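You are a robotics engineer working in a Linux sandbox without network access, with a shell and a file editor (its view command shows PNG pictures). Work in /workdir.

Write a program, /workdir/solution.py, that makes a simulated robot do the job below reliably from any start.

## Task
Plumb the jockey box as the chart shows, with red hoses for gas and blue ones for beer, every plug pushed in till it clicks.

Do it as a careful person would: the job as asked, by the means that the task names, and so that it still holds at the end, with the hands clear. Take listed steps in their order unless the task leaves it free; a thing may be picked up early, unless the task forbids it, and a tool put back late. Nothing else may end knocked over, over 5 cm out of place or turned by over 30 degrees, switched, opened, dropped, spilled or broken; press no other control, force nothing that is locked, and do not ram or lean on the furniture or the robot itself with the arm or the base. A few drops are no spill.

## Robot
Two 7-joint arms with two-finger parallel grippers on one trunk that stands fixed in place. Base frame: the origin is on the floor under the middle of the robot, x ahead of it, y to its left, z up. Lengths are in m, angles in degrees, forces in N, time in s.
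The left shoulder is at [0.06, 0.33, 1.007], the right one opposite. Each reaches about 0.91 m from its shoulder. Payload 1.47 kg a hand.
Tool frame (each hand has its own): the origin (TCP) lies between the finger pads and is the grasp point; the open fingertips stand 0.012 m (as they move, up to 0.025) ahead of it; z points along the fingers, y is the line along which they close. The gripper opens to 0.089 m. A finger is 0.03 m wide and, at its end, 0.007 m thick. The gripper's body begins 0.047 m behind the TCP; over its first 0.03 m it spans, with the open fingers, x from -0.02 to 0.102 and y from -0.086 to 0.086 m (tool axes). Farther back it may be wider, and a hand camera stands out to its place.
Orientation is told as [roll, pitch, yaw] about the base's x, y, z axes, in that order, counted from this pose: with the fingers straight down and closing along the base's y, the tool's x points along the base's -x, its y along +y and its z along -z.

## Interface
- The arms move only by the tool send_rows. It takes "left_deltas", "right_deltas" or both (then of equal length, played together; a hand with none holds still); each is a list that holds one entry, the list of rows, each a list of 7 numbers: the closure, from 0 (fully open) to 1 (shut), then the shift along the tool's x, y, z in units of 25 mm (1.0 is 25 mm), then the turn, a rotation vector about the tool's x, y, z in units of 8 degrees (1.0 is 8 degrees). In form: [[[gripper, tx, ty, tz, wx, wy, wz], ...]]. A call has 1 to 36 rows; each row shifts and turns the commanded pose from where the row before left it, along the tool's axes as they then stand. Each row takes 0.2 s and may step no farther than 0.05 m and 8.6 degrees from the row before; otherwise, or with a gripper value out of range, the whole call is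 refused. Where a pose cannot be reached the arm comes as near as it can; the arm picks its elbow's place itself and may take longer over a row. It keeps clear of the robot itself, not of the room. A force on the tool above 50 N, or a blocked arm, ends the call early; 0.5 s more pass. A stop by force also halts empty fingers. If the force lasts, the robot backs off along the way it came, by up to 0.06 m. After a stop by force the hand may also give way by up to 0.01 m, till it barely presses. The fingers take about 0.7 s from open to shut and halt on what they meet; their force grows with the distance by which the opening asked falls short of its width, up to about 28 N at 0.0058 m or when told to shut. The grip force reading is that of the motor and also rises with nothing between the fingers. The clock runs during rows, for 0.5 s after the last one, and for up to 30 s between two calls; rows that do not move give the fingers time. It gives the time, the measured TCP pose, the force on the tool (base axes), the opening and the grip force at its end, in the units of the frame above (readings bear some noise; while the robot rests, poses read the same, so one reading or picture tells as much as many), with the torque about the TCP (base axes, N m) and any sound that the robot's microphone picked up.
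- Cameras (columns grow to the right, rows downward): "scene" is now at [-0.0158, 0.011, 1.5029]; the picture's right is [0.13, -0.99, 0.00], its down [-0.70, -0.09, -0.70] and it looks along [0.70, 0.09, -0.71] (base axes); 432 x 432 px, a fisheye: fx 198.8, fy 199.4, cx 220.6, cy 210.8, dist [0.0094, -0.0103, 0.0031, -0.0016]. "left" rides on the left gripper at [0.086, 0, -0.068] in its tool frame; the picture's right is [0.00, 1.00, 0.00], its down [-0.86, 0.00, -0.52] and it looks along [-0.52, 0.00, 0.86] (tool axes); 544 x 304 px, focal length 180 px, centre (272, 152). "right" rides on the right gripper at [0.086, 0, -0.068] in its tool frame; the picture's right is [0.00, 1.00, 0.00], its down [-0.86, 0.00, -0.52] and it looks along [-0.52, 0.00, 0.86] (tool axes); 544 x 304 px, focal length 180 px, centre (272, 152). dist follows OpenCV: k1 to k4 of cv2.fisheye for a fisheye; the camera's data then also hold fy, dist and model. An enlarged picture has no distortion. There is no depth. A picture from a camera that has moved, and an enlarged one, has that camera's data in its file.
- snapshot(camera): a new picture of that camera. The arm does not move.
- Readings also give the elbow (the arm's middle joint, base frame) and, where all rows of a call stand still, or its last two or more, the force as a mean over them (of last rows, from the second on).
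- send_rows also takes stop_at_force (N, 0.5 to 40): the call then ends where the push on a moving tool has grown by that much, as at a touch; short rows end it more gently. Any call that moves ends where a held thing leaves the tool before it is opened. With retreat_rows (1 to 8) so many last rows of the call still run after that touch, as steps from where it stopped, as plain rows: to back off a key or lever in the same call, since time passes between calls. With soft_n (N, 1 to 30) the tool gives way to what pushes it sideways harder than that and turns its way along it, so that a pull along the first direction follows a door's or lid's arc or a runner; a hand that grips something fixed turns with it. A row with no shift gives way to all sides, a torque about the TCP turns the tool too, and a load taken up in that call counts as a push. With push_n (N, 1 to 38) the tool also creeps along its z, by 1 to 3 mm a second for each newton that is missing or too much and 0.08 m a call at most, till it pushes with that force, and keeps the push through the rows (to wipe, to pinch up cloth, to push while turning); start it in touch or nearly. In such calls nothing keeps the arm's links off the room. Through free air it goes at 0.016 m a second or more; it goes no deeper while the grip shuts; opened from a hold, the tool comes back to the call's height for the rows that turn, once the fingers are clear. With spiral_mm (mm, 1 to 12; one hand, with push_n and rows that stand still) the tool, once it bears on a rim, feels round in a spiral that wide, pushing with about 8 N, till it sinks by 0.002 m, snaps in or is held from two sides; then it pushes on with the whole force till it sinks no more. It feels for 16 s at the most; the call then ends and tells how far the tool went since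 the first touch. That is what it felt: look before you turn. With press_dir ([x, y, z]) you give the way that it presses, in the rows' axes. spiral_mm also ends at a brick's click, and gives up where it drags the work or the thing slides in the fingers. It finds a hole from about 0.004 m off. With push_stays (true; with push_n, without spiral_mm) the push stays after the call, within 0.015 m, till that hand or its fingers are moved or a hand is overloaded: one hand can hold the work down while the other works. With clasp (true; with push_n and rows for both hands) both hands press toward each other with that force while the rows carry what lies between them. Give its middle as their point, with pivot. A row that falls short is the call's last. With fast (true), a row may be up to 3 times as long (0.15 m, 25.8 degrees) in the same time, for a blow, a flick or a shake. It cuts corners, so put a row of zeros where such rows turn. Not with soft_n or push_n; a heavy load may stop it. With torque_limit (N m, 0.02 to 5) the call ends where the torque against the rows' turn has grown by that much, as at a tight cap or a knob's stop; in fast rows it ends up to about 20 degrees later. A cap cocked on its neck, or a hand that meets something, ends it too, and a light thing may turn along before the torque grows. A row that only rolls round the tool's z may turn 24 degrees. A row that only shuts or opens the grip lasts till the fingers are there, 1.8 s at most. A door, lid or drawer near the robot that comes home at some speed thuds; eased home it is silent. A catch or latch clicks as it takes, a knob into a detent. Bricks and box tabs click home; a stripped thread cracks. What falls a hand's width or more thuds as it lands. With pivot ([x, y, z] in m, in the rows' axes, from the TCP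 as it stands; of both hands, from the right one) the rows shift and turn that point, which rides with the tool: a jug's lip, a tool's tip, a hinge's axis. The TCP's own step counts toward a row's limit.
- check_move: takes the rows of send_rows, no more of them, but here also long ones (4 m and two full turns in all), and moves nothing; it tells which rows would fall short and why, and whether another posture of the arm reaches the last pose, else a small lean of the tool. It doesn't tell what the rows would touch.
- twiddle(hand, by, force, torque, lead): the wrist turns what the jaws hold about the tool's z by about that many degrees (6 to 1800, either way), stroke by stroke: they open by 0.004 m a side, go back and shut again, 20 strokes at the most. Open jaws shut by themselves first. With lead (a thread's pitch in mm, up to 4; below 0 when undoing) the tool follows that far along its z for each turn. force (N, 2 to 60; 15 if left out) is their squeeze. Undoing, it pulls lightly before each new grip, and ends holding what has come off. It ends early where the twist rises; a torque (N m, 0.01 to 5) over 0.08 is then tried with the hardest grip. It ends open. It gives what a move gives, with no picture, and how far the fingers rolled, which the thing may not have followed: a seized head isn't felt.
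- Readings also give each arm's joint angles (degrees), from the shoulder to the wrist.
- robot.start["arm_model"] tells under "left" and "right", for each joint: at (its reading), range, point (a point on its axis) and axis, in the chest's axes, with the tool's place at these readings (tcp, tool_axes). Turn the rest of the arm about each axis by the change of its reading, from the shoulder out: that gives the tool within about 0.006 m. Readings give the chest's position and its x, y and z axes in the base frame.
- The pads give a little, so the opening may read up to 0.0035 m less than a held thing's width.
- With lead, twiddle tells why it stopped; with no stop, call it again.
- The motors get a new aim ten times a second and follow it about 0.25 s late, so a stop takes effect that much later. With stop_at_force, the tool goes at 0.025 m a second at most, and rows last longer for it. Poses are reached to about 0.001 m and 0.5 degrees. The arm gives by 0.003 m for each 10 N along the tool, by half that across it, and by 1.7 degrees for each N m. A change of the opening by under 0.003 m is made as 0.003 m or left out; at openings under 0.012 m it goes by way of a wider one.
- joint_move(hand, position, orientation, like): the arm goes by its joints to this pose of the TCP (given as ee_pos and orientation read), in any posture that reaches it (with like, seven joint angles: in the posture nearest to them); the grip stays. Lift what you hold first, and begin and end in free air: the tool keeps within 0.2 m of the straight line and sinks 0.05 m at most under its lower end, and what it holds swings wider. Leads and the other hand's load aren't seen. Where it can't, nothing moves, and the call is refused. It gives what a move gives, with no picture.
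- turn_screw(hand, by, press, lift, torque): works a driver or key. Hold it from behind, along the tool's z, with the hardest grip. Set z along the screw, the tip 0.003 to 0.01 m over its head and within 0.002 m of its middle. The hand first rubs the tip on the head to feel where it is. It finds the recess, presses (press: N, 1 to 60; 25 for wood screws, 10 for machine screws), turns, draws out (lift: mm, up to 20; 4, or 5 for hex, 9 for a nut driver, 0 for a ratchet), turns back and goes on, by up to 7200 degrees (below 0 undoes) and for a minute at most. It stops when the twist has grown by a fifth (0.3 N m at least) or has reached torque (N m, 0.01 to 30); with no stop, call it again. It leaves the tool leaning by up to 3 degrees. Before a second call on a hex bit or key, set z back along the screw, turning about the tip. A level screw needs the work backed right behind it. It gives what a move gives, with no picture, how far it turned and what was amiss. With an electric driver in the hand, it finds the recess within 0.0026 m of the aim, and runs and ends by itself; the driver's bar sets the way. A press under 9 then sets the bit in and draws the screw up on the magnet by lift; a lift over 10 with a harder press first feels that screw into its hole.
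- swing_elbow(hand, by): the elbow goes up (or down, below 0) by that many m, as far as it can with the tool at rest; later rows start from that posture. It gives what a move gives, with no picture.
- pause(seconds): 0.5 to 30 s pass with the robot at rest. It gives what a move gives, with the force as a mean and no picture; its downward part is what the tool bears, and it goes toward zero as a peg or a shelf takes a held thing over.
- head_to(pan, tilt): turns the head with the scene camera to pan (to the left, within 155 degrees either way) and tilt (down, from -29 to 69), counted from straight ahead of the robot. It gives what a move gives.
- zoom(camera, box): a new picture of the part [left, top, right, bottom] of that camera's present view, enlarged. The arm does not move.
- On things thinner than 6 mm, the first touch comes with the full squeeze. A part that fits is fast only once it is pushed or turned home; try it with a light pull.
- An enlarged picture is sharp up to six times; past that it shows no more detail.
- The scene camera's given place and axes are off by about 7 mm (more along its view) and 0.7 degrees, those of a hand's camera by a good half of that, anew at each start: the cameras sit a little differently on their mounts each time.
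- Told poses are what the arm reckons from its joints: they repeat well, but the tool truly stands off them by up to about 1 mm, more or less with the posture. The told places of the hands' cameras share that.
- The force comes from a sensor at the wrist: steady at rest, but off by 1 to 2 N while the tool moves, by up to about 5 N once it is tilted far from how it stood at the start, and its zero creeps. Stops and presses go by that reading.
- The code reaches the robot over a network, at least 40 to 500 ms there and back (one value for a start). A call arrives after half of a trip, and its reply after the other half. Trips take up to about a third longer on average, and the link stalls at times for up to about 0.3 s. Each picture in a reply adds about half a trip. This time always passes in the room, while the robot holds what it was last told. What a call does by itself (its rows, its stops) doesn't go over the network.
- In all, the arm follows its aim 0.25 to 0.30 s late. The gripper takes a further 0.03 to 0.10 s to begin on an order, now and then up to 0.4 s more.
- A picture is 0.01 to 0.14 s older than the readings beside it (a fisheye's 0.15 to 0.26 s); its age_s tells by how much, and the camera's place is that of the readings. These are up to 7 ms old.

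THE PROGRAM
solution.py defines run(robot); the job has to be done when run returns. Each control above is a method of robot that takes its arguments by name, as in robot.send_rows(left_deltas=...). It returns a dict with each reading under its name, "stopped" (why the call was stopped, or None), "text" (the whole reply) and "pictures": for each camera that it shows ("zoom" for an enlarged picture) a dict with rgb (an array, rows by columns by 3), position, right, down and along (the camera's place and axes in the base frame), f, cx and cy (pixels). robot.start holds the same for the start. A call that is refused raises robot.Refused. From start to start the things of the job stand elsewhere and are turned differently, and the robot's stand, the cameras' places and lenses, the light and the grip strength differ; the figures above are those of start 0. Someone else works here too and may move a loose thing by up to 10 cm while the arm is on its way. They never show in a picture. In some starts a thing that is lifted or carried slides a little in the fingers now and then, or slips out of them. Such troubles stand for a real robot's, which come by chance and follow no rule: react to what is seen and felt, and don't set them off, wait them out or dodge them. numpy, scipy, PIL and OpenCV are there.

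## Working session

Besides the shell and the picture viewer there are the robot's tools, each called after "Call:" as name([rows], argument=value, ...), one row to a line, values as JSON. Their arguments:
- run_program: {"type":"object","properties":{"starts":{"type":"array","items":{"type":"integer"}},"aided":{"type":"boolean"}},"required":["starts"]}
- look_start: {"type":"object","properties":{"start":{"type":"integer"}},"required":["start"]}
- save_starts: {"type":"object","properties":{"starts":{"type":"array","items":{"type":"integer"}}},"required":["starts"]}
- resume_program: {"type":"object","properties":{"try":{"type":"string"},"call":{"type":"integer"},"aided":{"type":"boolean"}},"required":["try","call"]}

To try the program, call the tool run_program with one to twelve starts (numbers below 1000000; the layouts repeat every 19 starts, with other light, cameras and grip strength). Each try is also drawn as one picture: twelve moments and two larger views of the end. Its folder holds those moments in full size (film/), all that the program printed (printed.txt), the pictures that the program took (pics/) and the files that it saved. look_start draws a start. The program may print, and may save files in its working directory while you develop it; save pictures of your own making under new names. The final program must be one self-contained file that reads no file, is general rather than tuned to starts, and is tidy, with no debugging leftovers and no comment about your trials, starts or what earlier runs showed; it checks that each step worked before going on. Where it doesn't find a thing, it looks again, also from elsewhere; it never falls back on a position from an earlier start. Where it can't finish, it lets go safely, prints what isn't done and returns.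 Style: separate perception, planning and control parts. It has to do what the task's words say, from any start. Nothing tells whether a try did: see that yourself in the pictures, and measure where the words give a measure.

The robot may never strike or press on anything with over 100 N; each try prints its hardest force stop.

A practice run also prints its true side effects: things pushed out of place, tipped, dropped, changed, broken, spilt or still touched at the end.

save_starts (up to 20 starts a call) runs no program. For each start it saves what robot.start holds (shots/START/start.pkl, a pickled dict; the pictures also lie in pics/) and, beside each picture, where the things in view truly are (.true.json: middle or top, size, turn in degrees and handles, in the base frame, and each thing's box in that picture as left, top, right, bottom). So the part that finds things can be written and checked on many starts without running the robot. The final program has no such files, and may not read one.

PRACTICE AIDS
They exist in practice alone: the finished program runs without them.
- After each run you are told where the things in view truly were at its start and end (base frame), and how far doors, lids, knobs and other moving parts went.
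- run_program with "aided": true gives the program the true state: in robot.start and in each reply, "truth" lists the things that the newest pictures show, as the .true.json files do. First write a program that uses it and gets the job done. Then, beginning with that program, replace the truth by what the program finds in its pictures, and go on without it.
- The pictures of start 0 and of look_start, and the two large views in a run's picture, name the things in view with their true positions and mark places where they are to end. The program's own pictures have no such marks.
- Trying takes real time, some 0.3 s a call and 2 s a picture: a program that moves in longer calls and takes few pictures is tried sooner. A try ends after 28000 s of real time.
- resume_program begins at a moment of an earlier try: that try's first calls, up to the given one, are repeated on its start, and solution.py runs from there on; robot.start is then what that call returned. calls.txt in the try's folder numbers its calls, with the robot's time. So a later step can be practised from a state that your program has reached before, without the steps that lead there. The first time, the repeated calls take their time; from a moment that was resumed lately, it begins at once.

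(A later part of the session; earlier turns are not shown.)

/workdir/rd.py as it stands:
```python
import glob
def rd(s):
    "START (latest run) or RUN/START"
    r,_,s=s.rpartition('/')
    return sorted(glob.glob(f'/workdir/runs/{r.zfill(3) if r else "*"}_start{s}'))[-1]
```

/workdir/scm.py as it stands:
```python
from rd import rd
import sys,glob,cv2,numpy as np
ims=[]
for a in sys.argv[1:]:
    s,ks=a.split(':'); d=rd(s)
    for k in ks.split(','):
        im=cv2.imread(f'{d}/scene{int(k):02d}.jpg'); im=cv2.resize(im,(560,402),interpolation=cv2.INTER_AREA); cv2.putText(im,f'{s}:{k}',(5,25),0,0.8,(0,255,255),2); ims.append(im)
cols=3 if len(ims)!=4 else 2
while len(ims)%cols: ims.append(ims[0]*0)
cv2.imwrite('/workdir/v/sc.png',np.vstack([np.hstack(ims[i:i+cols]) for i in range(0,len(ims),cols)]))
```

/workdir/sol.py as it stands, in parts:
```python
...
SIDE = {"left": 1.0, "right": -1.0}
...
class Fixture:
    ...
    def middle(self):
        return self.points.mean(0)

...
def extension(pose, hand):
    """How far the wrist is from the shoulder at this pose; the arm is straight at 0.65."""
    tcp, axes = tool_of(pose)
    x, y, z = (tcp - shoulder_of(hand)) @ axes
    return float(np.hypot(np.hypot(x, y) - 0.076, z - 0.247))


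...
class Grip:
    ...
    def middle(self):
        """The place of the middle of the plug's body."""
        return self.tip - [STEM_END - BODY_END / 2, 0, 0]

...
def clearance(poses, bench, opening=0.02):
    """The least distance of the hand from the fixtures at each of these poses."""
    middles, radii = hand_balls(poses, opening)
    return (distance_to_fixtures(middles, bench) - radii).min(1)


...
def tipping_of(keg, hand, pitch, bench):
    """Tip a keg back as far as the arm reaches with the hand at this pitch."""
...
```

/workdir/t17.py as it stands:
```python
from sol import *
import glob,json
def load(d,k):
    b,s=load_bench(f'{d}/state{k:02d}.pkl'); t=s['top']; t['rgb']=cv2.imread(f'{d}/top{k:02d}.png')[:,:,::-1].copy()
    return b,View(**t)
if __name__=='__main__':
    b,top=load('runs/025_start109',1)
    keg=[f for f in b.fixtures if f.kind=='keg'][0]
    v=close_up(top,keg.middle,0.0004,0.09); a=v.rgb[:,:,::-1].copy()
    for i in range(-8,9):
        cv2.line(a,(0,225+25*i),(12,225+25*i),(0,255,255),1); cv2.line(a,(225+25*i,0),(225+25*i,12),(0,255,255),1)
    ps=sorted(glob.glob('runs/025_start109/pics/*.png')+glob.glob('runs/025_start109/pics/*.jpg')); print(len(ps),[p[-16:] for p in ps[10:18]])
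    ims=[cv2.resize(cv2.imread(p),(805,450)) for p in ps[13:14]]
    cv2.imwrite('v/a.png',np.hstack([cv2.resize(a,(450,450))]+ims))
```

Call:
run_program(starts=[297,316,335,291,310,299,318,286])

```text
start 297: the program ran to its end; ended at 1896 s after 639 calls; force stops 0; side effects: none; picture: runs/043_start297/film.png
truly, at the start (base frame, m): blue hose middle [0.417, 0.048, 0.746]; blue hose plug middle [0.437, 0.394, 0.748], turned -124.0 degrees; blue hose plug middle [0.392, -0.298, 0.748], turned -172.0 degrees; red hose middle [0.423, 0.016, 0.744]; red hose plug middle [0.38, 0.357, 0.748], turned -163.0 degrees; red hose plug middle [0.464, -0.325, 0.748], turned -167.0 degrees; blue hose middle [0.502, 0.105, 0.744]; blue hose plug middle [0.503, 0.451, 0.748], turned 178.0 degrees; blue hose plug middle [0.5, -0.24, 0.748], turned 175.0 degrees; red hose middle [0.617, 0.197, 0.744]; red hose plug middle [0.658, 0.534, 0.748], turned 93.0 degrees; red hose plug middle [0.589, -0.144, 0.748], turned 173.0 degrees
truly, at the end (base frame, m): blue hose middle [0.537, -0.185, 0.862]; blue hose plug middle [0.651, -0.069, 0.8], turned -46.0 degrees; blue hose plug middle [0.662, -0.299, 0.917], turned -120.0 degrees; red hose middle [0.515, 0.354, 0.857]; red hose plug middle [0.653, 0.409, 0.917], turned -60.0 degrees; red hose plug middle [0.637, 0.232, 0.792], turned -95.0 degrees; blue hose middle [0.585, 0.193, 0.834]; blue hose plug middle [0.657, 0.358, 0.917], turned -60.0 degrees; blue hose plug middle [0.654, 0.001, 0.8], turned -160.0 degrees; red hose middle [0.602, -0.043, 0.839]; red hose plug middle [0.634, 0.168, 0.792], turned 23.0 degrees; red hose plug middle [0.663, -0.247, 0.917], turned -120.0 degrees
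All four hoses are plugged in, each plug with a click.

start 316: the program ran to its end; ended at 1649 s after 687 calls; force stops 0; side effects: none; picture: runs/043_start316/film.png
truly, at the start (base frame, m): blue hose middle [0.417, 0.048, 0.746]; blue hose plug middle [0.437, 0.394, 0.748], turned -124.0 degrees; blue hose plug middle [0.392, -0.298, 0.748], turned -172.0 degrees; red hose middle [0.423, 0.016, 0.744]; red hose plug middle [0.38, 0.357, 0.748], turned -163.0 degrees; red hose plug middle [0.464, -0.325, 0.748], turned -167.0 degrees; blue hose middle [0.502, 0.105, 0.744]; blue hose plug middle [0.503, 0.451, 0.748], turned 178.0 degrees; blue hose plug middle [0.5, -0.24, 0.748], turned 175.0 degrees; red hose middle [0.617, 0.197, 0.744]; red hose plug middle [0.658, 0.534, 0.748], turned 93.0 degrees; red hose plug middle [0.589, -0.144, 0.748], turned 173.0 degrees
truly, at the end (base frame, m): blue hose middle [0.537, -0.185, 0.863]; blue hose plug middle [0.651, -0.069, 0.8], turned -90.0 degrees; blue hose plug middle [0.662, -0.299, 0.917], turned -121.0 degrees; red hose middle [0.514, 0.354, 0.857]; red hose plug middle [0.653, 0.41, 0.917], turned -60.0 degrees; red hose plug middle [0.637, 0.232, 0.792], turned -93.0 degrees; blue hose middle [0.584, 0.192, 0.835]; blue hose plug middle [0.656, 0.358, 0.917], turned -60.0 degrees; blue hose plug middle [0.654, 0.001, 0.8], turned -138.0 degrees; red hose middle [0.604, -0.043, 0.837]; red hose plug middle [0.634, 0.168, 0.792], turned -73.0 degrees; red hose plug middle [0.663, -0.247, 0.917], turned -121.0 degrees
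All four hoses are plugged in, each plug with a click.

start 335: the program ran to its end; ended at 1561 s after 592 calls; force stops 0; side effects: none; picture: runs/043_start335/film.png
truly, at the start (base frame, m): blue hose middle [0.417, 0.048, 0.746]; blue hose plug middle [0.437, 0.394, 0.748], turned -124.0 degrees; blue hose plug middle [0.392, -0.297, 0.748], turned -172.0 degrees; red hose middle [0.423, 0.016, 0.744]; red hose plug middle [0.38, 0.357, 0.748], turned -163.0 degrees; red hose plug middle [0.464, -0.325, 0.748], turned -167.0 degrees; blue hose middle [0.502, 0.105, 0.744]; blue hose plug middle [0.503, 0.451, 0.748], turned 178.0 degrees; blue hose plug middle [0.5, -0.24, 0.748], turned 175.0 degrees; red hose middle [0.617, 0.197, 0.744]; red hose plug middle [0.657, 0.534, 0.748], turned 93.0 degrees; red hose plug middle [0.589, -0.143, 0.748], turned 173.0 degrees; small cider keg middle [0.662, -0.273, 0.823], turned -91.0 degrees
truly, at the end (base frame, m): blue hose middle [0.538, -0.185, 0.863]; blue hose plug middle [0.651, -0.069, 0.8], turned -26.0 degrees; blue hose plug middle [0.662, -0.299, 0.917], turned -121.0 degrees; red hose middle [0.512, 0.351, 0.859]; red hose plug middle [0.652, 0.41, 0.917], turned -60.0 degrees; red hose plug middle [0.637, 0.232, 0.792], turned -95.0 degrees; blue hose middle [0.58, 0.197, 0.837]; blue hose plug middle [0.656, 0.358, 0.917], turned -60.0 degrees; blue hose plug middle [0.654, 0.001, 0.8], turned -154.0 degrees; red hose middle [0.606, -0.045, 0.842]; red hose plug middle [0.634, 0.168, 0.792], turned -17.0 degrees; red hose plug middle [0.663, -0.247, 0.917], turned -120.0 degrees
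All four hoses are plugged in, each plug with a click.

start 291: the program ran to its end; ended at 1584 s after 632 calls; force stops 0; side effects: none; picture: runs/043_start291/film.png
truly, at the start (base frame, m): blue hose middle [0.57, -0.147, 0.744]; blue hose plug middle [0.561, 0.199, 0.748], turned -171.0 degrees; blue hose plug middle [0.582, -0.493, 0.748], turned 8.0 degrees; red hose middle [0.434, 0.03, 0.744]; red hose plug middle [0.397, 0.373, 0.748], turned 166.0 degrees; red hose plug middle [0.449, -0.313, 0.748], turned 137.0 degrees; blue hose middle [0.488, -0.118, 0.746]; blue hose plug middle [0.509, 0.227, 0.749], turned -95.0 degrees; blue hose plug middle [0.468, -0.463, 0.748], turned 44.0 degrees; red hose middle [0.517, 0.05, 0.744]; red hose plug middle [0.47, 0.392, 0.748], turned -160.0 degrees; red hose plug middle [0.562, -0.293, 0.748], turned -164.0 degrees; twin gas regulator middle [0.682, 0.158, 0.873], turned -89.0 degrees
truly, at the end (base frame, m): blue hose middle [0.55, 0.131, 0.857]; blue hose plug middle [0.66, 0.302, 0.917], turned 120.0 degrees; blue hose plug middle [0.614, -0.058, 0.8], turned 35.0 degrees; red hose middle [0.506, 0.314, 0.851]; red hose plug middle [0.661, 0.354, 0.917], turned -60.0 degrees; red hose plug middle [0.591, 0.188, 0.792], turned -175.0 degrees; blue hose middle [0.523, -0.253, 0.861]; blue hose plug middle [0.615, -0.128, 0.8], turned -20.0 degrees; blue hose plug middle [0.664, -0.35, 0.917], turned -120.0 degrees; red hose middle [0.57, -0.096, 0.835]; red hose plug middle [0.593, 0.124, 0.792], turned -10.0 degrees; red hose plug middle [0.665, -0.298, 0.917], turned -120.0 degrees
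All four hoses are plugged in, each plug with a click.

start 310: the program ran to its end; ended at 1792 s after 723 calls; force stops 0; side effects: none; picture: runs/043_start310/film.png
truly, at the start (base frame, m): blue hose middle [0.57, -0.147, 0.744]; blue hose plug middle [0.561, 0.199, 0.748], turned -171.0 degrees; blue hose plug middle [0.582, -0.493, 0.748], turned 8.0 degrees; red hose middle [0.434, 0.03, 0.744]; red hose plug middle [0.397, 0.373, 0.748], turned 166.0 degrees; red hose plug middle [0.449, -0.313, 0.748], turned 137.0 degrees; blue hose middle [0.488, -0.118, 0.746]; blue hose plug middle [0.509, 0.227, 0.749], turned -95.0 degrees; blue hose plug middle [0.468, -0.463, 0.748], turned 44.0 degrees; red hose middle [0.517, 0.05, 0.744]; red hose plug middle [0.47, 0.392, 0.748], turned -160.0 degrees; red hose plug middle [0.562, -0.293, 0.748], turned -164.0 degrees
truly, at the end (base frame, m): blue hose middle [0.563, 0.148, 0.841]; blue hose plug middle [0.66, 0.302, 0.917], turned -150.0 degrees; blue hose plug middle [0.614, -0.058, 0.8], turned 91.0 degrees; red hose middle [0.506, 0.313, 0.851]; red hose plug middle [0.661, 0.354, 0.917], turned -59.0 degrees; red hose plug middle [0.591, 0.188, 0.792], turned -129.0 degrees; blue hose middle [0.521, -0.255, 0.863]; blue hose plug middle [0.615, -0.128, 0.8], turned 87.0 degrees; blue hose plug middle [0.664, -0.35, 0.917], turned -120.0 degrees; red hose middle [0.568, -0.094, 0.831]; red hose plug middle [0.592, 0.124, 0.792], turned -19.0 degrees; red hose plug middle [0.664, -0.298, 0.917], turned -120.0 degrees
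the hose could not be lifted; trying again
All four hoses are plugged in, each plug with a click.

start 299: the program ran to its end; ended at 1822 s after 692 calls; force stops 0; side effects: none; picture: runs/043_start299/film.png
truly, at the start (base frame, m): blue hose middle [0.334, -0.092, 0.744]; blue hose plug middle [0.314, 0.254, 0.748], turned -179.0 degrees; blue hose plug middle [0.35, -0.437, 0.748], turned 179.0 degrees; red hose middle [0.371, 0.06, 0.744]; red hose plug middle [0.369, 0.405, 0.748], turned 178.0 degrees; red hose plug middle [0.373, -0.286, 0.748], turned 178.0 degrees; blue hose middle [0.531, -0.109, 0.744]; blue hose plug middle [0.494, 0.235, 0.748], turned 177.0 degrees; blue hose plug middle [0.565, -0.452, 0.748], turned 9.0 degrees; red hose middle [0.469, 0.061, 0.744]; red hose plug middle [0.485, 0.406, 0.748], turned 175.0 degrees; red hose plug middle [0.454, -0.284, 0.748], turned 175.0 degrees; small cider keg middle [0.577, -0.266, 0.829], turned -92.0 degrees; twin gas regulator middle [0.614, 0.211, 0.873], turned -89.0 degrees
truly, at the end (base frame, m): blue hose middle [0.481, 0.195, 0.833]; blue hose plug middle [0.593, 0.355, 0.917], turned -59.0 degrees; blue hose plug middle [0.527, -0.005, 0.8], turned -150.0 degrees; red hose middle [0.434, 0.364, 0.852]; red hose plug middle [0.589, 0.407, 0.917], turned -60.0 degrees; red hose plug middle [0.523, 0.241, 0.792], turned -176.0 degrees; blue hose middle [0.432, -0.2, 0.863]; blue hose plug middle [0.53, -0.075, 0.8], turned -36.0 degrees; blue hose plug middle [0.57, -0.292, 0.917], turned -121.0 degrees; red hose middle [0.487, -0.034, 0.854]; red hose plug middle [0.524, 0.177, 0.792], turned -53.0 degrees; red hose plug middle [0.571, -0.24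, 0.917], turned -120.0 degrees
the hose could not be lifted; trying again
All four hoses are plugged in, each plug with a click.

start 318: the program ran to its end; ended at 1544 s after 602 calls; force stops 0; side effects: none; picture: runs/043_start318/film.png
truly, at the start (base frame, m): blue hose middle [0.334, -0.092, 0.744]; blue hose plug middle [0.314, 0.254, 0.748], turned -179.0 degrees; blue hose plug middle [0.35, -0.437, 0.748], turned 179.0 degrees; red hose middle [0.371, 0.06, 0.744]; red hose plug middle [0.369, 0.405, 0.748], turned 178.0 degrees; red hose plug middle [0.373, -0.286, 0.748], turned 178.0 degrees; blue hose middle [0.531, -0.109, 0.744]; blue hose plug middle [0.494, 0.235, 0.748], turned 177.0 degrees; blue hose plug middle [0.565, -0.452, 0.748], turned 9.0 degrees; red hose middle [0.469, 0.061, 0.744]; red hose plug middle [0.485, 0.406, 0.748], turned 175.0 degrees; red hose plug middle [0.454, -0.284, 0.748], turned 175.0 degrees
truly, at the end (base frame, m): blue hose middle [0.472, 0.183, 0.847]; blue hose plug middle [0.593, 0.355, 0.917], turned -20.0 degrees; blue hose plug middle [0.526, -0.005, 0.8], turned -150.0 degrees; red hose middle [0.441, 0.379, 0.816]; red hose plug middle [0.589, 0.407, 0.917], turned -61.0 degrees; red hose plug middle [0.523, 0.241, 0.792], turned -122.0 degrees; blue hose middle [0.432, -0.199, 0.863]; blue hose plug middle [0.531, -0.075, 0.8], turned -104.0 degrees; blue hose plug middle [0.57, -0.292, 0.917], turned -121.0 degrees; red hose middle [0.501, -0.042, 0.834]; red hose plug middle [0.524, 0.177, 0.792], turned -7.0 degrees; red hose plug middle [0.571, -0.24, 0.917], turned -120.0 degrees
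All four hoses are plugged in, each plug with a click.

start 286: the program ran to its end; ended at 1429 s after 574 calls; force stops 0; side effects: none; picture: runs/043_start286/film.png
truly, at the start (base frame, m): blue hose middle [0.447, -0.043, 0.744]; blue hose plug middle [0.499, 0.298, 0.748], turned -174.0 degrees; blue hose plug middle [0.393, -0.384, 0.748], turned -172.0 degrees; red hose middle [0.457, 0.243, 0.744]; red hose plug middle [0.532, 0.582, 0.748], turned 152.0 degrees; red hose plug middle [0.392, -0.098, 0.748], turned 167.0 degrees; blue hose middle [0.364, 0.047, 0.744]; blue hose plug middle [0.419, 0.388, 0.748], turned 169.0 degrees; blue hose plug middle [0.308, -0.294, 0.748], turned 167.0 degrees; red hose middle [0.473, 0.157, 0.746]; red hose plug middle [0.446, 0.497, 0.748], turned -35.0 degrees; red hose plug middle [0.471, -0.182, 0.748], turned 174.0 degrees; small stout keg middle [0.555, 0.425, 0.826], turned -84.0 degrees; twin gas regulator middle [0.63, 0.25, 0.873], turned -94.0 degrees
truly, at the end (base frame, m): blue hose middle [0.444, -0.152, 0.862]; blue hose plug middle [0.55, -0.028, 0.8], turned -44.0 degrees; blue hose plug middle [0.577, -0.255, 0.917], turned -121.0 degrees; red hose middle [0.511, 0.007, 0.832]; red hose plug middle [0.538, 0.224, 0.792], turned -44.0 degrees; red hose plug middle [0.575, -0.203, 0.917], turned -121.0 degrees; blue hose middle [0.485, 0.24, 0.834]; blue hose plug middle [0.554, 0.401, 0.917], turned -59.0 degrees; blue hose plug middle [0.547, 0.042, 0.8], turned -148.0 degrees; red hose middle [0.414, 0.403, 0.857]; red hose plug middle [0.549, 0.452, 0.917], turned -59.0 degrees; red hose plug middle [0.542, 0.288, 0.792], turned -94.0 degrees
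All four hoses are plugged in, each plug with a click.
```

```bash
cd /workdir; python sm.py 297 316 335 291 310 299 318 286 | cut -c1-190; for s in 297 316 335 291 310 299 318 286; do echo == $s; awk '/TIP/{f=1} f&&/scene01/{g=1} g{print; if(++n>9) exit}' runs/043_start$s/log.txt | cut -c1-200 | grep -v scene; grep follow runs/043_start$s/log.txt | head -3; done
```

```text
== 043_start297
 S1@67xx R r(.59,-.14,-97,r24 TIP) o27>(.45,-.53,-101)
 S2@123 L r(.58,.13,83,r-9) o27>(.55,.55,90) & R r(.44,-.53,-103)>(.55,-.13,-90)
 S3@176 L r(.55,.54,93)>(.55,.58,90) & R r(.55,-.13,-90)>(.55,-.10,-90)
 S4@229 R b(.50,-.23,-90)>box-stout & L b(.50,.44,90)>keg-stout@120 P5+ P5+
 S5@304 L r(.55,.57,94)>reg-cider & R r(.55,-.10,-90)>keg-cider@-120 P7+ P5+
 S6@380 L b(.44,.38,95)>(.40,.43,99) & R b(.39,-.29,-84)>(.50,-.25,-81)
 S7@434 L r(.38,.35,98)>(.41,.16,96) & R r(.46,-.32,-83)>(.47,-.52,-84)
 S8@488 L b(.40,.42,103)>box-cider & R b(.50,-.25,-82)>keg-cider@-120 P5+ P5+
 S9@563 R r(.47,-.52,-84)>reg-stout@17 & L r(.41,.15,101)>keg-stout@120 P7+ P6+
 S10@640
== 043_start316
 S1@67xxxxxxxxxxxxxxxxxxxx L b(.50,.44,90)>(.49,.28,90) & R b(.50,-.23,-90)>(.49,-.40,-90)
 S2@161xxxxxxxxxxxxxxxxxxxx L b(.44,.38,96)>(.42,.45,90)
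 S3@235xx R r(.59,-.13,-96,r17 TIP) o27>(.42,-.53,-103)
 S4@290 L r(.58,.13,82)>reg-cider & R r(.41,-.52,-104)>keg-cider@-120 P5+ P6+
 S5@367 R b(.49,-.40,-90)>box-stout & L b(.49,.27,95)>keg-stout@120 P5+ P6+
 S6@443 L b(.42,.44,91)>(.42,.55,89)
 S7@477 L b(.42,.54,90)>box-cider & R b(.40,-.13,-88)>keg-cider@-120 P5+ P6+
 S8@553 L r(.38,.35,98)>(.43,.61,90) & R r(.46,-.32,-263,r-9 flip) o27>(.43,-.07,-270)
 S9@609 R r(.43,-.07,-90)>reg-stout@17 & L r(.43,.60,95)>keg-stout@120 P8+ P6+
 S10@688
== 043_start335
 S1@67xx R r(.59,-.13,-97,r17 TIP) o27>(.39,-.53,-104)
 S2@122 L r(.58,.12,83)>(.55,.58,90) & R r(.39,-.53,-106)>(.55,-.10,-90)
 S3@176 R b(.50,-.23,-90)>box-stout & L b(.50,.44,91)>keg-stout@120 h0.27 [ 3.5 0.9 -1.9] 0.5 P5+ P5+
 S4@251 L r(.55,.57,95)>reg-cider & R r(.55,-.10,-90)>keg-cider@-120 P4+ P6+
 S5@326 L b(.44,.38,96)>(.42,.25,101) & R b(.39,-.29,-84)>(.56,-.43,-79)
 S6@382 R r(.46,-.32,-83)>reg-stout@17 & L r(.38,.35,98)>keg-stout@120 h0.25 [ 3.9 1.4 -2. ] -0.2 P6+ P6+
 S7@460 L b(.42,.24,286 flip)>(.40,.25,273) & R b(.56,-.43,-79)>(.43,-.43,-87)
 S8@516 L b(.40,.24,97)>box-cider & R b(.43,-.43,-87)>keg-cider@-120 P5+ P7+
 S9@593
== 043_start291
 S1@67xx L b hose.15(.56,.04,81,r-11 TIP) o18>(.53,.40,94)
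 S2@117 L b(.51,.22,89) o27>(.38,.13,90) & R b(.47,-.45,-93)>(.38,-.55,-90)
 S3@172 L r(.47,.38,98)>(.41,.46,99) & R r(.56,-.28,-82,r17) o27>(.52,-.22,-81)
 S4@232 R r(.45,-.30,-95 HI)>(.44,-.37,-87)
 S5@265 L b(.53,.54,84 HI)>(.40,.57,106)
 S6@298 R b hose.10(.56,.02,-58 HI) o26>(.52,.02,-78)
 S7@331 R b(.53,-.09,-84)>box-stout & L b(.40,.57,109)>keg-stout@120 h0.23 [ 0.5 -0. -1.3] -0.0 P5+ P6+
 S8@406 L r(.41,.45,103)>reg-cider & R r(.51,-.22,-81)>keg-cider@-120 P5+ P6+
 S9@481 R r(.44,-.36,-87)>reg-stout & L r(.40,.31,97)>keg-stout@120 P6+ P5+
 S10@557 L b(.38,.12,94)>box-cider & R b(.38,-.55,-90)>keg-cider@-120 h0.23 [ 0.4 -0.9 -1.5] 0.6 P6+ P6+
 S11@633
== 043_start310
 S1@67xx L b hose.13(.56,.06,90,r-11 TIP) o18>(.53,.41,94)
 S2@118 L b(.51,.22,89)>(.39,.13,93) & R b(.47,-.45,-93)>(.42,-.55,-87)
 S3@172 L r(.47,.38,99)>(.41,.49,99) & R r(.55,-.27,-89,r17) o27>(.52,-.19,-81)
 S4@231 L b(.51,.54,96 HI)>(.42,.57,104)
 S5@264 L b(.42,.56,104)>(.50,.19,96) & R b(.58,-.09,-78,r24) o27>(.57,-.49,-84)
 S6@325 R r(.45,-.30,-95)>(.47,-.39,-86)
 S7@359 R b(.57,-.49,-85)>box-stout & L b(.50,.18,97)>keg-stout@120 P5+ P7+
 S8@436 L r(.41,.48,103)>reg-cider & R r(.51,-.19,-81)>keg-cider@-120 P7+ P5+
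 S9@514 R r(.47,-.39,-86)>reg-stout & L r(.41,.28,100)>keg-stout@120 !hose could not be lifted! s23
 S10@565 L b(.39,.12,97,r-9) o27>box-cider & R b(.42,-.55,-87)>keg-cider@-120 h0.2 [ 0.3 -0.9 -1.4] 0.7 P10+ P6+
 S11@646 R r(.44,-.39,-91)>reg-stout & L r(.40,.28,101)>keg-stout@120 P5+ P8+
 S12@724
== 043_start299
 S1@67 L b(.49,.23,97,r-24 TIP) o27>(.30,.61,104)
 S2@119 R r(.45,-.27,-93,r24) o27>(.36,-.53,-98)
 S3@157 L b(.29,.60,108)>(.28,.49,90) & R b(.49,-.04,-56,r17) o27>(.28,-.19,-90)
 S4@216 L r(.46,.14,86)>reg-cider & R r(.35,-.52,-99)>keg-cider@-120 P5+ P5+
 S5@291 L r(.37,.40,91)>(.34,.49,93) & R r(.37,-.28,-90,r-17) o27>(.37,-.19,-87)
 S6@351 R b(.35,-.43,-87)>box-stout & L b(.31,.24,93)>keg-stout@120 P8+ P5+
 S7@429 L b(.28,.48,94)>(.32,.19,90) & R b(.28,-.19,-89)>(.32,-.49,-90)
 S8@485 R r(.37,-.19,-86)>reg-stout & L r(.34,.48,97)>keg-stout@120 P7+ P6+
 S9@563 L b(.32,.18,94,r-9) o27>box-cider & R b(.32,-.49,-89)>keg-cider@-120 !hose could not be lifted! s24
 S10@614 L b(.31,.18,88)>box-cider & R b(.32,-.49,-89)>keg-cider@-120 P7+ P7+
 S11@693
== 043_start318
 S1@67 L b(.49,.23,97,r-24 TIP) o27>(.30,.61,104)
 S2@120 R r(.45,-.27,-93,r24) o27>(.37,-.53,-97)
 S3@160 L b(.29,.60,110)>(.28,.58,90) & R b(.49,-.04,-58,r17) o27>(.28,-.10,-90)
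 S4@221 L r(.46,.14,88)>reg-cider & R r(.36,-.52,-97)>keg-cider@-120 P7+ P4+
 S5@299 L b(.31,.25,94)>(.32,.19,90) & R b(.35,-.43,-87)>(.32,-.49,-90)
 S6@356 R r(.37,-.28,-91)>reg-stout & L r(.37,.40,91)>keg-stout@120 P8+ P6+
 S7@437 R b(.32,-.49,-89)>box-stout & L b(.32,.18,94)>keg-stout@160 P7+ P6+
 S8@517 L b(.28,.57,94)>box-cider & R b(.28,-.10,-87)>keg-cider@-120 P13+ P6+
 S9@603
== 043_start286
 S1@67 R r(.39,-.09,-92 TIP)>(.33,-.39,-102)
 S2@114 L r(.45,.49,92,r-9) o27>(.32,.61,90) & R r(.47,-.17,-98,r17) o23>(.32,-.07,-90)x
 S3@173 L r(.47,.27,82) o23>reg-cider & R r(.33,-.39,-102)>keg-cider@-120 P7+ P5+
 S4@248 L b(.50,.29,84,r-17) o27>(.30,.52,90) & R b(.39,-.38,-99)>(.30,-.16,-90)
 S5@307 L b(.29,.51,94 HI) o27>(.38,.51,84)
 S6@341 R b(.31,-.29,-99)>box-stout & L b(.42,.38,81)>keg-stout@120 P6+ P5+
 S7@417 L b(.38,.50,82)>box-cider & R b(.30,-.16,-87)>keg-cider@-120 P9+ P5+
 S8@497 R r(.32,-.07,-90)>reg-stout@17 & L r(.32,.60,94)>keg-stout@120 P8+ P5+
 S9@575
== 297
   t184.3 l [0.1999, 0.5501, 1.1304] [0.1, -0.1, 45.1] F[-0.1, 0.2, -0.3] T[-0.02, 0.0, 0.01] w0.0801 q[27, -62, -33, 116, -34, 118, -142]  
   t188.0 l [0.6085, 0.3742, 1.0595] [0.2, -8.3, 94.4] F[0.3, 0.1, 0.0] T[-0.02, 0.06, 0.01] w0.0801 q[32, 19, -42, 79, 5, 86, -94]  
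   t196.2 l [0.6687, 0.3797, 0.898] [2.3, 34.3, 95.4] F[0.0, -0.2, -0.2] T[0.01, 0.02, 0.02] w0.0801 q[2, 41, -31, 75, 51, 88, -121] {'stop_at_force': 8} 
   t198.4 l [0.6692, 0.3801, 0.8987] [2.2, 34.3, 95.5] F[0.2, 0.2, 0.0] T[-0.03, 0.02, 0.04] w0.0585 q[2, 41, -31, 75, 51, 88, -121]  
   t201.6 l [0.6958, 0.3816, 0.905] [15.8, 33.1, 103.1] F[-8.8, -1.0, -3.2] T[0.02, 0.14, -0.08] w0.058 q[-11, 72, -47, 21, 74, 116, -99] {'stop_at_force': 35} 
   t221.0 r [0.4474, -0.5257, 0.7602] [-0.1, 0.0, -101.2] F[0.1, -0.3, -0.3] T[0.01, 0.03, 0.01] w0.0168 q[-13, 13, -13, 136, 6, 31, -110] {'stop_at_force': 8} 
   t222.8 r [0.4478, -0.526, 0.752] [-0.1, 0.0, -101.2] F[-0.2, -0.2, 0.1] T[0.0, 0.02, 0.0] w0.0168 q[-14, 14, -13, 136, 6, 30, -110] {'stop_at_force': 4} ["stopped in row 4 (right hand): the force o
   t225.5 l [0.6616, 0.3824, 0.8951] [0.6, 34.8, 94.7] F[-3.3, 3.5, -1.0] T[-0.27, -0.08, -0.05] w0.058 q[19, 52, -63, 78, 72, 100, -130] {'stop_at_force': 10} 
   follow keg [[-3.6, 2.2], [-3.5, 2.7]]
   follow keg [[-3.6, 2.2], [-3.5, 2.7]]
   follow keg [[-3.6, 2.2], [-3.5, 2.7]]
== 316
   follow keg [[-3.7, 2.4], [-3.7, 2.6]]
   follow keg [[-3.7, 2.5], [-3.7, 2.6]]
   follow keg [[-3.7, 2.4]]
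== 335
   t160.7 l [0.2001, 0.5505, 1.1306] [0.0, 0.1, 45.2] F[-0.2, 0.4, 0.1] T[-0.07, -0.03, 0.0] w0.0799 q[28, -63, -34, 116, -34, 118, -142]  
   t164.0 l [0.6073, 0.3767, 1.0612] [0.1, -8.9, 94.5] F[0.1, 0.6, 0.6] T[-0.09, -0.01, 0.0] w0.0799 q[36, 20, -46, 79, 6, 86, -95]  
   t172.0 l [0.6698, 0.3804, 0.8983] [2.4, 34.5, 95.6] F[0.1, 0.3, 0.2] T[-0.01, 0.02, 0.0] w0.0799 q[2, 42, -31, 74, 52, 88, -121] {'stop_at_force': 8} 
   t173.7 l [0.6694, 0.3806, 0.8985] [2.5, 34.5, 95.8] F[-0.4, 0.3, 0.2] T[0.0, 0.04, 0.04] w0.0583 q[2, 42, -31, 74, 52, 88, -121]  
   t175.9 l [0.6962, 0.3865, 0.905] [15.4, 33.7, 102.8] F[-8.3, 0.2, -3.5] T[0.05, 0.03, -0.03] w0.058 q[-15, 70, -23, 20, 53, 112, -98] {'stop_at_force': 35} 
   t195.5 r [0.3881, -0.5256, 0.7602] [0.1, 0.1, -104.1] F[0.4, -0.3, -0.2] T[0.04, 0.06, 0.01] w0.0176 q[-6, 5, -24, 147, 5, 28, -110] {'stop_at_force': 8} 
   t197.2 r [0.3882, -0.5261, 0.7487] [0.1, 0.1, -104.1] F[-0.1, -0.1, 0.1] T[0.05, -0.02, -0.01] w0.0176 q[-7, 8, -23, 147, 7, 26, -112] {'stop_at_force': 4} ["stopped in row 4 (right hand): the forc
   t199.7 l [0.6614, 0.3831, 0.8951] [0.2, 34.2, 94.6] F[-6.7, 2.6, 0.2] T[-0.4, 0.03, -0.6] w0.058 q[0, 38, -26, 80, 48, 83, -122] {'stop_at_force': 10} 
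   follow keg [[-3.4, 2.4], [-3.2, 2.7]]
   follow keg [[-3.4, 2.4], [-3.2, 2.7]]
   follow keg [[-3.3, 2.5]]
== 291
   t143.5 r [0.2003, -0.5504, 1.1303] [0.2, 0.0, -45.1] F[-0.2, -0.1, 0.2] T[0.02, -0.03, 0.01] w0.08 q[28, -63, -34, 116, -34, 118, -142]  
   t147.8 r [0.6088, -0.3251, 1.0589] [-0.3, -8.7, -90.0] F[0.1, -0.2, -0.4] T[0.01, 0.0, 0.01] w0.08 q[35, 18, -38, 79, 2, 86, -92]  
   t156.5 r [0.6716, -0.3237, 0.8968] [-0.6, 34.5, -90.3] F[-0.3, 0.5, 0.4] T[-0.09, -0.05, -0.02] w0.08 q[7, 39, -29, 78, 50, 84, -121] {'stop_at_force': 8} 
   t158.2 r [0.672, -0.3239, 0.8969] [-0.5, 34.5, -90.3] F[3.2, 0.2, 0.3] T[-0.06, -0.01, -0.01] w0.058 q[7, 39, -29, 78, 50, 84, -121]  
   t160.8 r [0.7026, -0.326, 0.9054] [-14.9, 33.7, -98.5] F[-8.2, 0.8, -0.8] T[-0.03, -0.14, 0.12] w0.058 q[-8, 66, -22, 28, 51, 108, -99] {'stop_at_force': 35} 
   t182.8 l [0.5266, 0.396, 0.7609] [0.0, 0.0, 93.3] F[0.3, 0.2, -0.1] T[0.06, 0.05, -0.03] w0.0052 q[7, 18, -15, 128, 8, 34, -101] {'stop_at_force': 8} 
   t184.8 l [0.5274, 0.3953, 0.7475] [0.0, 0.0, 93.8] F[0.1, 0.4, 0.8] T[0.03, 0.03, -0.03] w0.0052 q[7, 20, -14, 128, 9, 32, -101] {'stop_at_force': 4} ["stopped in row 4 (left hand): the force on th
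   t187.2 r [0.6714, -0.3233, 0.8962] [-0.4, 34.3, -90.6] F[4.8, 0.3, 0.6] T[0.05, 0.4, 0.37] w0.058 q[7, 39, -28, 79, 50, 83, -121] {'stop_at_force': 10} 
== 310
   t146.7 r [0.2, -0.5496, 1.1304] [0.2, -0.1, -45.1] F[0.0, 0.3, 0.1] T[-0.04, 0.0, 0.01] w0.08 q[27, -62, -33, 116, -33, 118, -142]  
   t150.3 r [0.6096, -0.3253, 1.058] [-0.2, -8.6, -90.1] F[0.1, 0.4, -0.1] T[-0.07, 0.01, 0.0] w0.08 q[34, 18, -37, 80, 2, 86, -92]  
   t158.2 r [0.6708, -0.3248, 0.8982] [-1.2, 34.2, -90.9] F[0.3, 0.2, 0.4] T[-0.06, 0.02, 0.05] w0.08 q[6, 39, -28, 77, 50, 84, -120] {'stop_at_force': 8} 
   t159.9 r [0.6719, -0.3252, 0.8985] [-1.1, 34.2, -90.8] F[3.2, 0.4, 0.1] T[-0.07, -0.02, 0.04] w0.058 q[6, 39, -28, 77, 50, 84, -120]  
   t162.3 r [0.7026, -0.3271, 0.9067] [-14.9, 33.3, -98.2] F[-7.6, -0.4, 0.7] T[-0.22, -0.21, 0.13] w0.058 q[-10, 70, -21, 20, 51, 111, -97] {'stop_at_force': 35} 
   t183.8 l [0.5259, 0.4102, 0.7608] [0.0, 0.1, 93.9] F[-0.3, 0.1, -0.2] T[0.01, -0.04, 0.0] w0.0061 q[5, 19, -14, 128, 8, 34, -102] {'stop_at_force': 8} 
   t185.7 l [0.5263, 0.4102, 0.746] [-0.1, 0.1, 93.9] F[-0.2, 0.2, 0.5] T[0.0, -0.02, 0.0] w0.0061 q[4, 21, -14, 128, 9, 32, -102] {'stop_at_force': 4} ["stopped in row 4 (left hand): the force on the
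   t188.1 r [0.6711, -0.3241, 0.8975] [-0.4, 34.2, -90.6] F[8.1, 1.3, -1.3] T[-0.28, 0.0, -0.33] w0.058 q[4, 38, -25, 79, 48, 82, -120] {'stop_at_force': 10} 
   follow keg [[2.7, 0.7], [2.5, 0.6]]
   follow keg [[2.8, 0.7], [2.6, 0.6]]
   follow keg [[2.8, 0.9], [2.6, 0.7]]
== 299
   t166.2 r [0.2002, -0.5496, 1.1301] [0.0, -0.1, -44.8] F[0.1, 0.2, -0.3] T[-0.03, 0.01, -0.01] w0.0801 q[28, -63, -33, 116, -34, 118, -142]  
   t170.6 r [0.5899, -0.2681, 1.0613] [0.1, -8.5, -91.8] F[0.1, 0.3, -0.2] T[-0.05, 0.02, -0.01] w0.0801 q[35, 14, -29, 82, -2, 86, -81]  
   t178.8 r [0.5901, -0.2652, 0.8988] [-4.0, 34.0, -93.9] F[-0.1, 0.1, -0.2] T[0.01, -0.01, 0.0] w0.0801 q[17, 22, -28, 104, 46, 74, -118] {'stop_at_force': 8} 
   t180.8 r [0.5902, -0.2644, 0.8989] [-4.1, 34.4, -94.0] F[0.3, -0.2, -0.3] T[0.06, 0.04, 0.01] w0.0585 q[17, 22, -28, 104, 46, 74, -118]  
   t184.0 r [0.6365, -0.2665, 0.9066] [-24.9, 31.8, -105.3] F[-6.7, 0.3, -5.4] T[0.02, 0.11, 0.09] w0.058 q[6, 46, -24, 65, 46, 101, -100] {'stop_at_force': 35} 
   t203.3 l [0.2983, 0.6055, 0.7603] [0.3, 0.2, 103.9] F[-0.4, 0.5, -0.2] T[-0.05, -0.05, 0.01] w0.0177 q[-30, 2, -19, 150, 2, 28, -126] {'stop_at_force': 8} 
   t205.1 l [0.2986, 0.6068, 0.7505] [-0.3, -0.2, 104.0] F[-0.4, 0.1, 0.4] T[-0.02, -0.03, 0.0] w0.0177 q[-30, 4, -19, 151, 3, 25, -128] {'stop_at_force': 4} ["stopped in row 4 (left hand): the force 
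   t208.9 r [0.5787, -0.265, 0.8951] [-0.3, 34.4, -91.8] F[-9.4, -0.3, -1.0] T[0.01, -0.4, 0.15] w0.058 q[16, 17, -26, 110, 46, 68, -120] {'stop_at_force': 10} 
   follow keg [[-6.0, -0.7], [-5.9, -0.4]]
== 318
   t168.0 r [0.2, -0.5501, 1.1304] [0.2, 0.1, -45.1] F[-0.5, 0.4, 0.0] T[-0.07, -0.07, 0.0] w0.08 q[26, -62, -34, 116, -33, 118, -142]  
   t171.6 r [0.5899, -0.2643, 1.0607] [0.1, -8.6, -91.8] F[0.0, 0.1, 0.4] T[-0.03, -0.01, 0.0] w0.08 q[34, 14, -27, 82, -2, 86, -81]  
   t179.0 r [0.5899, -0.2642, 0.9] [-3.9, 34.2, -93.7] F[-0.1, -0.2, -0.2] T[0.03, -0.01, 0.0] w0.08 q[16, 21, -27, 104, 45, 73, -118] {'stop_at_force': 8} 
   t181.0 r [0.5901, -0.2643, 0.9004] [-4.4, 34.0, -94.2] F[-0.2, 0.0, 0.2] T[-0.09, 0.18, -0.07] w0.0584 q[16, 22, -27, 103, 45, 74, -117]  
   t184.2 r [0.6367, -0.2648, 0.9077] [-25.3, 32.1, -105.4] F[-7.6, 0.7, -5.2] T[0.06, 0.12, 0.06] w0.058 q[5, 46, -23, 64, 46, 101, -100] {'stop_at_force': 35} 
   t203.3 l [0.2971, 0.6057, 0.761] [0.1, 0.2, 104.1] F[0.0, 0.0, -0.1] T[0.01, -0.01, 0.01] w0.0172 q[-29, 2, -20, 151, 2, 28, -127] {'stop_at_force': 8} 
   t205.1 l [0.2985, 0.6064, 0.7518] [-0.1, -0.3, 103.7] F[-0.2, -0.4, 0.9] T[0.01, -0.02, 0.01] w0.0172 q[-29, 4, -19, 151, 3, 25, -127] {'stop_at_force': 4} ["stopped in row 4 (left hand): the force
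   t208.9 r [0.5785, -0.2652, 0.896] [-0.6, 35.3, -91.7] F[-10.4, -3.0, 0.1] T[0.32, -0.15, 0.26] w0.058 q[15, 18, -25, 109, 46, 69, -121] {'stop_at_force': 10} 
   follow keg [[-5.4, -1.1], [-5.0, -0.9]]
== 286
   t146.8 l [0.2001, 0.5502, 1.1301] [0.1, -0.2, 44.9] F[-0.2, 0.1, 0.0] T[-0.03, -0.03, 0.01] w0.08 q[28, -63, -33, 116, -34, 118, -142]  
   t150.1 l [0.5676, 0.4238, 1.0604] [0.1, -8.3, 95.7] F[-0.3, 0.4, 0.5] T[-0.09, -0.06, 0.0] w0.08 q[36, 10, -47, 90, -1, 82, -95]  
   t157.4 l [0.5667, 0.4241, 0.9] [2.8, 34.0, 97.3] F[-1.5, -0.2, -1.5] T[-0.11, -0.19, 0.14] w0.08 q[11, 28, -44, 99, 48, 85, -131] {'stop_at_force': 8} 
   t159.6 l [0.5663, 0.4243, 0.9002] [2.9, 34.1, 97.4] F[-2.1, -0.3, -1.3] T[0.07, -0.17, 0.18] w0.058 q[11, 28, -44, 99, 48, 85, -131]  
   t163.1 l [0.6176, 0.4302, 0.9083] [24.5, 32.0, 108.8] F[-8.6, -1.1, -4.5] T[-0.02, -0.24, 0.17] w0.058 q[-7, 53, -35, 54, 50, 113, -111] {'stop_at_force': 35} 
   t177.5 r [0.3276, -0.3859, 0.7607] [0.1, -9.5, -101.7] F[-0.2, 0.0, 0.0] T[0.0, -0.03, -0.02] w0.0163 q[-1, -13, -7, 167, -24, 29, -65] {'stop_at_force': 8} 
   t179.0 r [0.3271, -0.3858, 0.7489] [0.1, -9.5, -101.7] F[-0.1, 0.1, 0.0] T[-0.03, -0.01, -0.01] w0.0163 q[-2, -10, -7, 167, -26, 25, -64] {'stop_at_force': 4} 
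   t182.7 l [0.5593, 0.4263, 0.897] [0.1, 34.9, 95.7] F[-10.6, 4.3, -1.6] T[-0.4, -0.29, -0.08] w0.058 q[11, 25, -44, 103, 48, 83, -134] {'stop_at_force': 10} 
   follow keg [[-2.1, 2.7], [-2.1, 2.9]]
   follow keg [[-2.1, 2.7], [-2.1, 2.9]]
   follow keg [[-2.1, 2.7], [-2.1, 2.9]]
```

```bash
cd /workdir && python scm.py 297:2,3 291:2,3 299:2,3
```

```text
(no output)
```

View /workdir/v/sc.png

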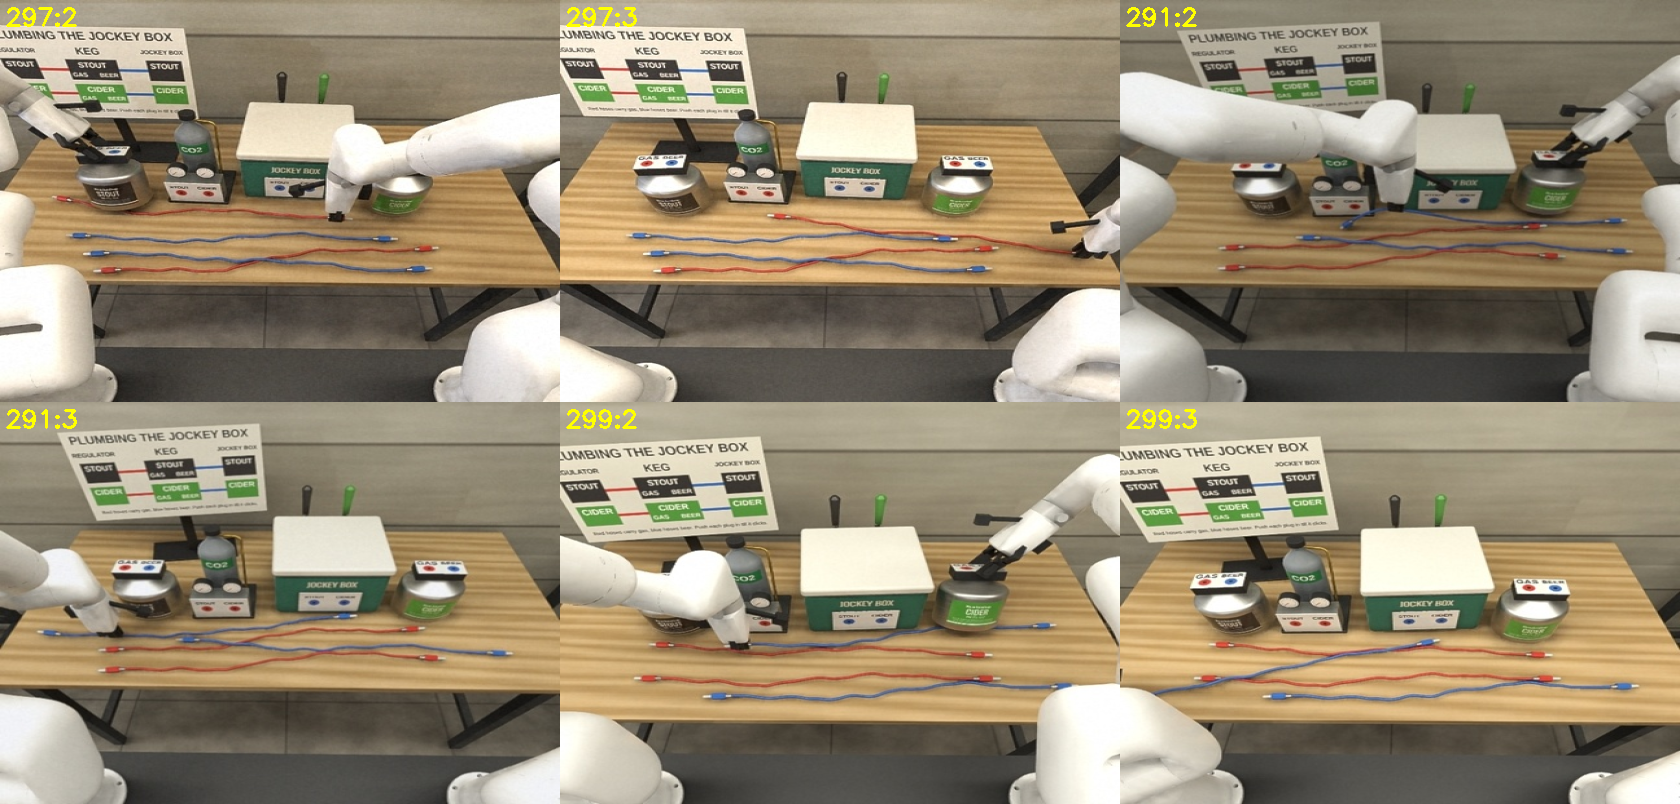

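```bash
cd /workdir && for s in 297 316 291; do echo == $s; grep "   check" runs/043_start$s/log.txt | head -4 | cut -c1-330; grep "   keg" runs/043_start$s/log.txt; done; grep -A1 "   check" runs/043_start316/log.txt | sed -n 40,48p | cut -c1-300; sed -n 1,60p armdev.py
```

```text
== 297
   check 19 left hand would fall short: row 17, 18 (row 17: the arm is stretched; short by 0.006 m and 1.0 degrees; another posture of the arm reaches the last pose)
   check 15 left hand would fall short: row 14 (row 14: the arm is stretched; short by 0.004 m and 1.0 degrees; another posture of the arm reaches the last pose)
   keg ('cider', 'cider') [[662.2, -247.7, 905.7], [660.7, -299.7, 905.7]] 52.0
   keg ('stout', 'stout') [[660.7, 405.6, 908.8], [664.7, 353.6, 908.3]] 52.1
== 316
   check 18 left hand would fall short: row 17 (row 17: the arm is stretched; short by 0.007 m and 2.0 degrees; another posture of the arm reaches the last pose)
   check 15 left hand would fall short: row 14 (row 14: the arm is stretched; short by 0.006 m and 2.0 degrees; another posture of the arm reaches the last pose)
   check 14 left hand would fall short: row 13 (row 13: the arm is stretched; short by 0.003 m and 1.0 degrees; another posture of the arm reaches the last pose)
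   check 18 left hand would fall short: row 17 (row 17: the arm is stretched; short by 0.007 m and 2.0 degrees; another posture of the arm reaches the last pose)
   keg ('stout', 'stout') [[661.2, 407.9, 909.2], [665.3, 356.0, 908.5]] 52.1
   keg ('cider', 'cider') [[663.3, -246.7, 906.1], [662.3, -298.7, 906.1]] 52.0
== 291
   check 20 right hand would fall short: row 18, 19 (row 18: the arm is stretched; short by 0.005 m and 1.0 degrees; another posture of the arm reaches the last pose)
   check 16 right hand would fall short: row 15 (row 15: the arm is stretched; short by 0.004 m and 1.0 degrees; another posture of the arm reaches the last pose)
   keg ('cider', 'cider') [[664.4, -299.0, 906.9], [664.3, -351.0, 906.8]] 52.0
   keg ('stout', 'stout') [[659.8, 353.7, 906.4], [659.0, 301.7, 906.5]] 52.0
   check 14 left hand would fall short: row 13 (row 13: the arm is stretched; short by 0.003 m and 1.0 degrees; another posture of the arm reaches the last pose)
   check 18 left hand would fall short: row 17 (row 17: the arm is stretched; short by 0.008 m and 2.0 degrees; another posture of the arm reaches the last pose)
   check 15 left hand would fall short: row 14 (row 14: the arm is stretched; short by 0.006 m and 1.0 degrees; another posture of the arm reaches the last pose)
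PLAN L b(0.44,0.38,96) o32 -> (0.42,0.45,90)
--
   check 18 left hand would fall short: row 17 (row 17: the arm is stretched; short by 0.006 m and 2.0 degrees; another posture of the arm reaches the last pose)
   check 15 left hand would fall short: row 14 (row 14: the arm is stretched; short by 0.005 m and 2.0 degrees; another posture of the arm reaches the last pose)
PLAN R r(0.59,-0.13,-96,r17 TIP) o27 -> (0.42,-0.53,-103)
from sol import *
class Arm:
    """The kinematics of one arm."""

    def __init__(self, start, hand):
        model, chest = start["arm_model"][hand], np.array(start["chest position"])
        self.zero, self.limits = np.radians(model["at"]), np.radians(model["range"])
        self.axes, self.points = unit(model["axis"]), np.array(model["point"]) + chest
        self.tcp = np.array(model["tcp"]) + chest
        self.tool = Rotation.from_euler("xyz", start[f"{hand}_orientation"], degrees=True).as_matrix() @ FINGERS_DOWN

    def forward(self, joints):
        """The TCP, the tool's axes and the Jacobian at these joint angles."""
        spin, shift, axes, points = np.eye(3), np.zeros(3), [], []
        for axis, point, step in zip(self.axes, self.points, turn(self.axes * (joints - self.zero)[:, None])):
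            axes.append(spin @ axis)
            points.append(spin @ point + shift)
            spin = spin @ step
            shift = points[-1] - spin @ point
        tcp = spin @ self.tcp + shift
        return tcp, spin @ self.tool, np.vstack([np.cross(axes, tcp - points).T, 0.3 * np.transpose(axes)])

    def solve(self, pose, joints):
        """Joint angles near the given ones that reach a pose with the elbow up, or None."""
        goal, goal_axes = tool_of(pose)
        low, high = (self.limits + [0.06, -0.06]).T
        for attempt in range(25):
            tcp, axes, jacobian = self.forward(joints)
            error = np.r_[goal - tcp, 0.3 * rotvec_of(goal_axes @ axes.T)]
            if np.linalg.norm(error) < 0.001 and attempt:
                return joints
            inverse = jacobian.T @ np.linalg.inv(jacobian @ jacobian.T + 2e-4 * np.eye(6))
            wish = np.clip(joints, low + 0.4, high - 0.4) - joints - [0, 0, 0.2 * joints[2], 0, 0, 0, 0]
            step = inverse @ error + (attempt < 2) * 0.3 * (np.eye(7) - inverse @ jacobian) @ wish
            joints = np.clip(joints + step * min(1, 0.3 / np.abs(step).max()), low, high)
        return None

    def follow(self, poses, joints):
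        """The joint angles after passing through these poses, or None if one is out of reach."""
        for pose in poses:
            joints = self.solve(pose, joints)
            if joints is None:
                break
        return joints
```

```bash
cd /workdir && cat > t45.py <<'EOF'
from t17 import *
for d,hand in (('043_start297','left'),('043_start316','left'),('043_start291','right')):
    b,top=load('runs/'+d,1)
    keg=max(b.kegs,key=lambda k:SIDE[hand]*k.middle[1])
    for p in (1.55,1.4,1.0,0.6):
        t=tipping_of(keg,hand,p,b); print(d,p,[(int(round(abs(np.degrees(a[5])))),round(extension(a,hand),3)) for a in t.arc[-4:]], clearance(t.arc[0],b,0.057).round(3))
EOF
python t45.py
```

```text
043_start297 1.55 [(16, 0.644), (18, 0.648), (19, 0.652), (21, 0.656)] [-0.023]
043_start297 1.4 [(15, 0.645), (16, 0.65), (18, 0.655), (19, 0.66)] [-0.021]
043_start297 1.0 [(10, 0.632), (12, 0.639), (13, 0.647), (15, 0.655)] [-0.018]
043_start297 0.6 [(9, 0.622), (10, 0.632), (12, 0.642), (13, 0.652)] [-0.019]
043_start316 1.55 [(16, 0.645), (18, 0.649), (19, 0.653), (21, 0.657)] [-0.023]
043_start316 1.4 [(13, 0.64), (15, 0.645), (16, 0.651), (18, 0.656)] [-0.021]
043_start316 1.0 [(10, 0.633), (12, 0.64), (13, 0.648), (15, 0.656)] [-0.018]
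043_start316 0.6 [(9, 0.623), (10, 0.633), (12, 0.643), (13, 0.653)] [-0.019]
043_start291 1.55 [(16, 0.644), (18, 0.648), (19, 0.652), (21, 0.656)] [-0.021]
043_start291 1.4 [(15, 0.645), (16, 0.65), (18, 0.655), (19, 0.66)] [-0.019]
043_start291 1.0 [(10, 0.632), (12, 0.64), (13, 0.648), (15, 0.656)] [-0.016]
043_start291 0.6 [(9, 0.624), (10, 0.634), (12, 0.644), (13, 0.654)] [-0.017]
```

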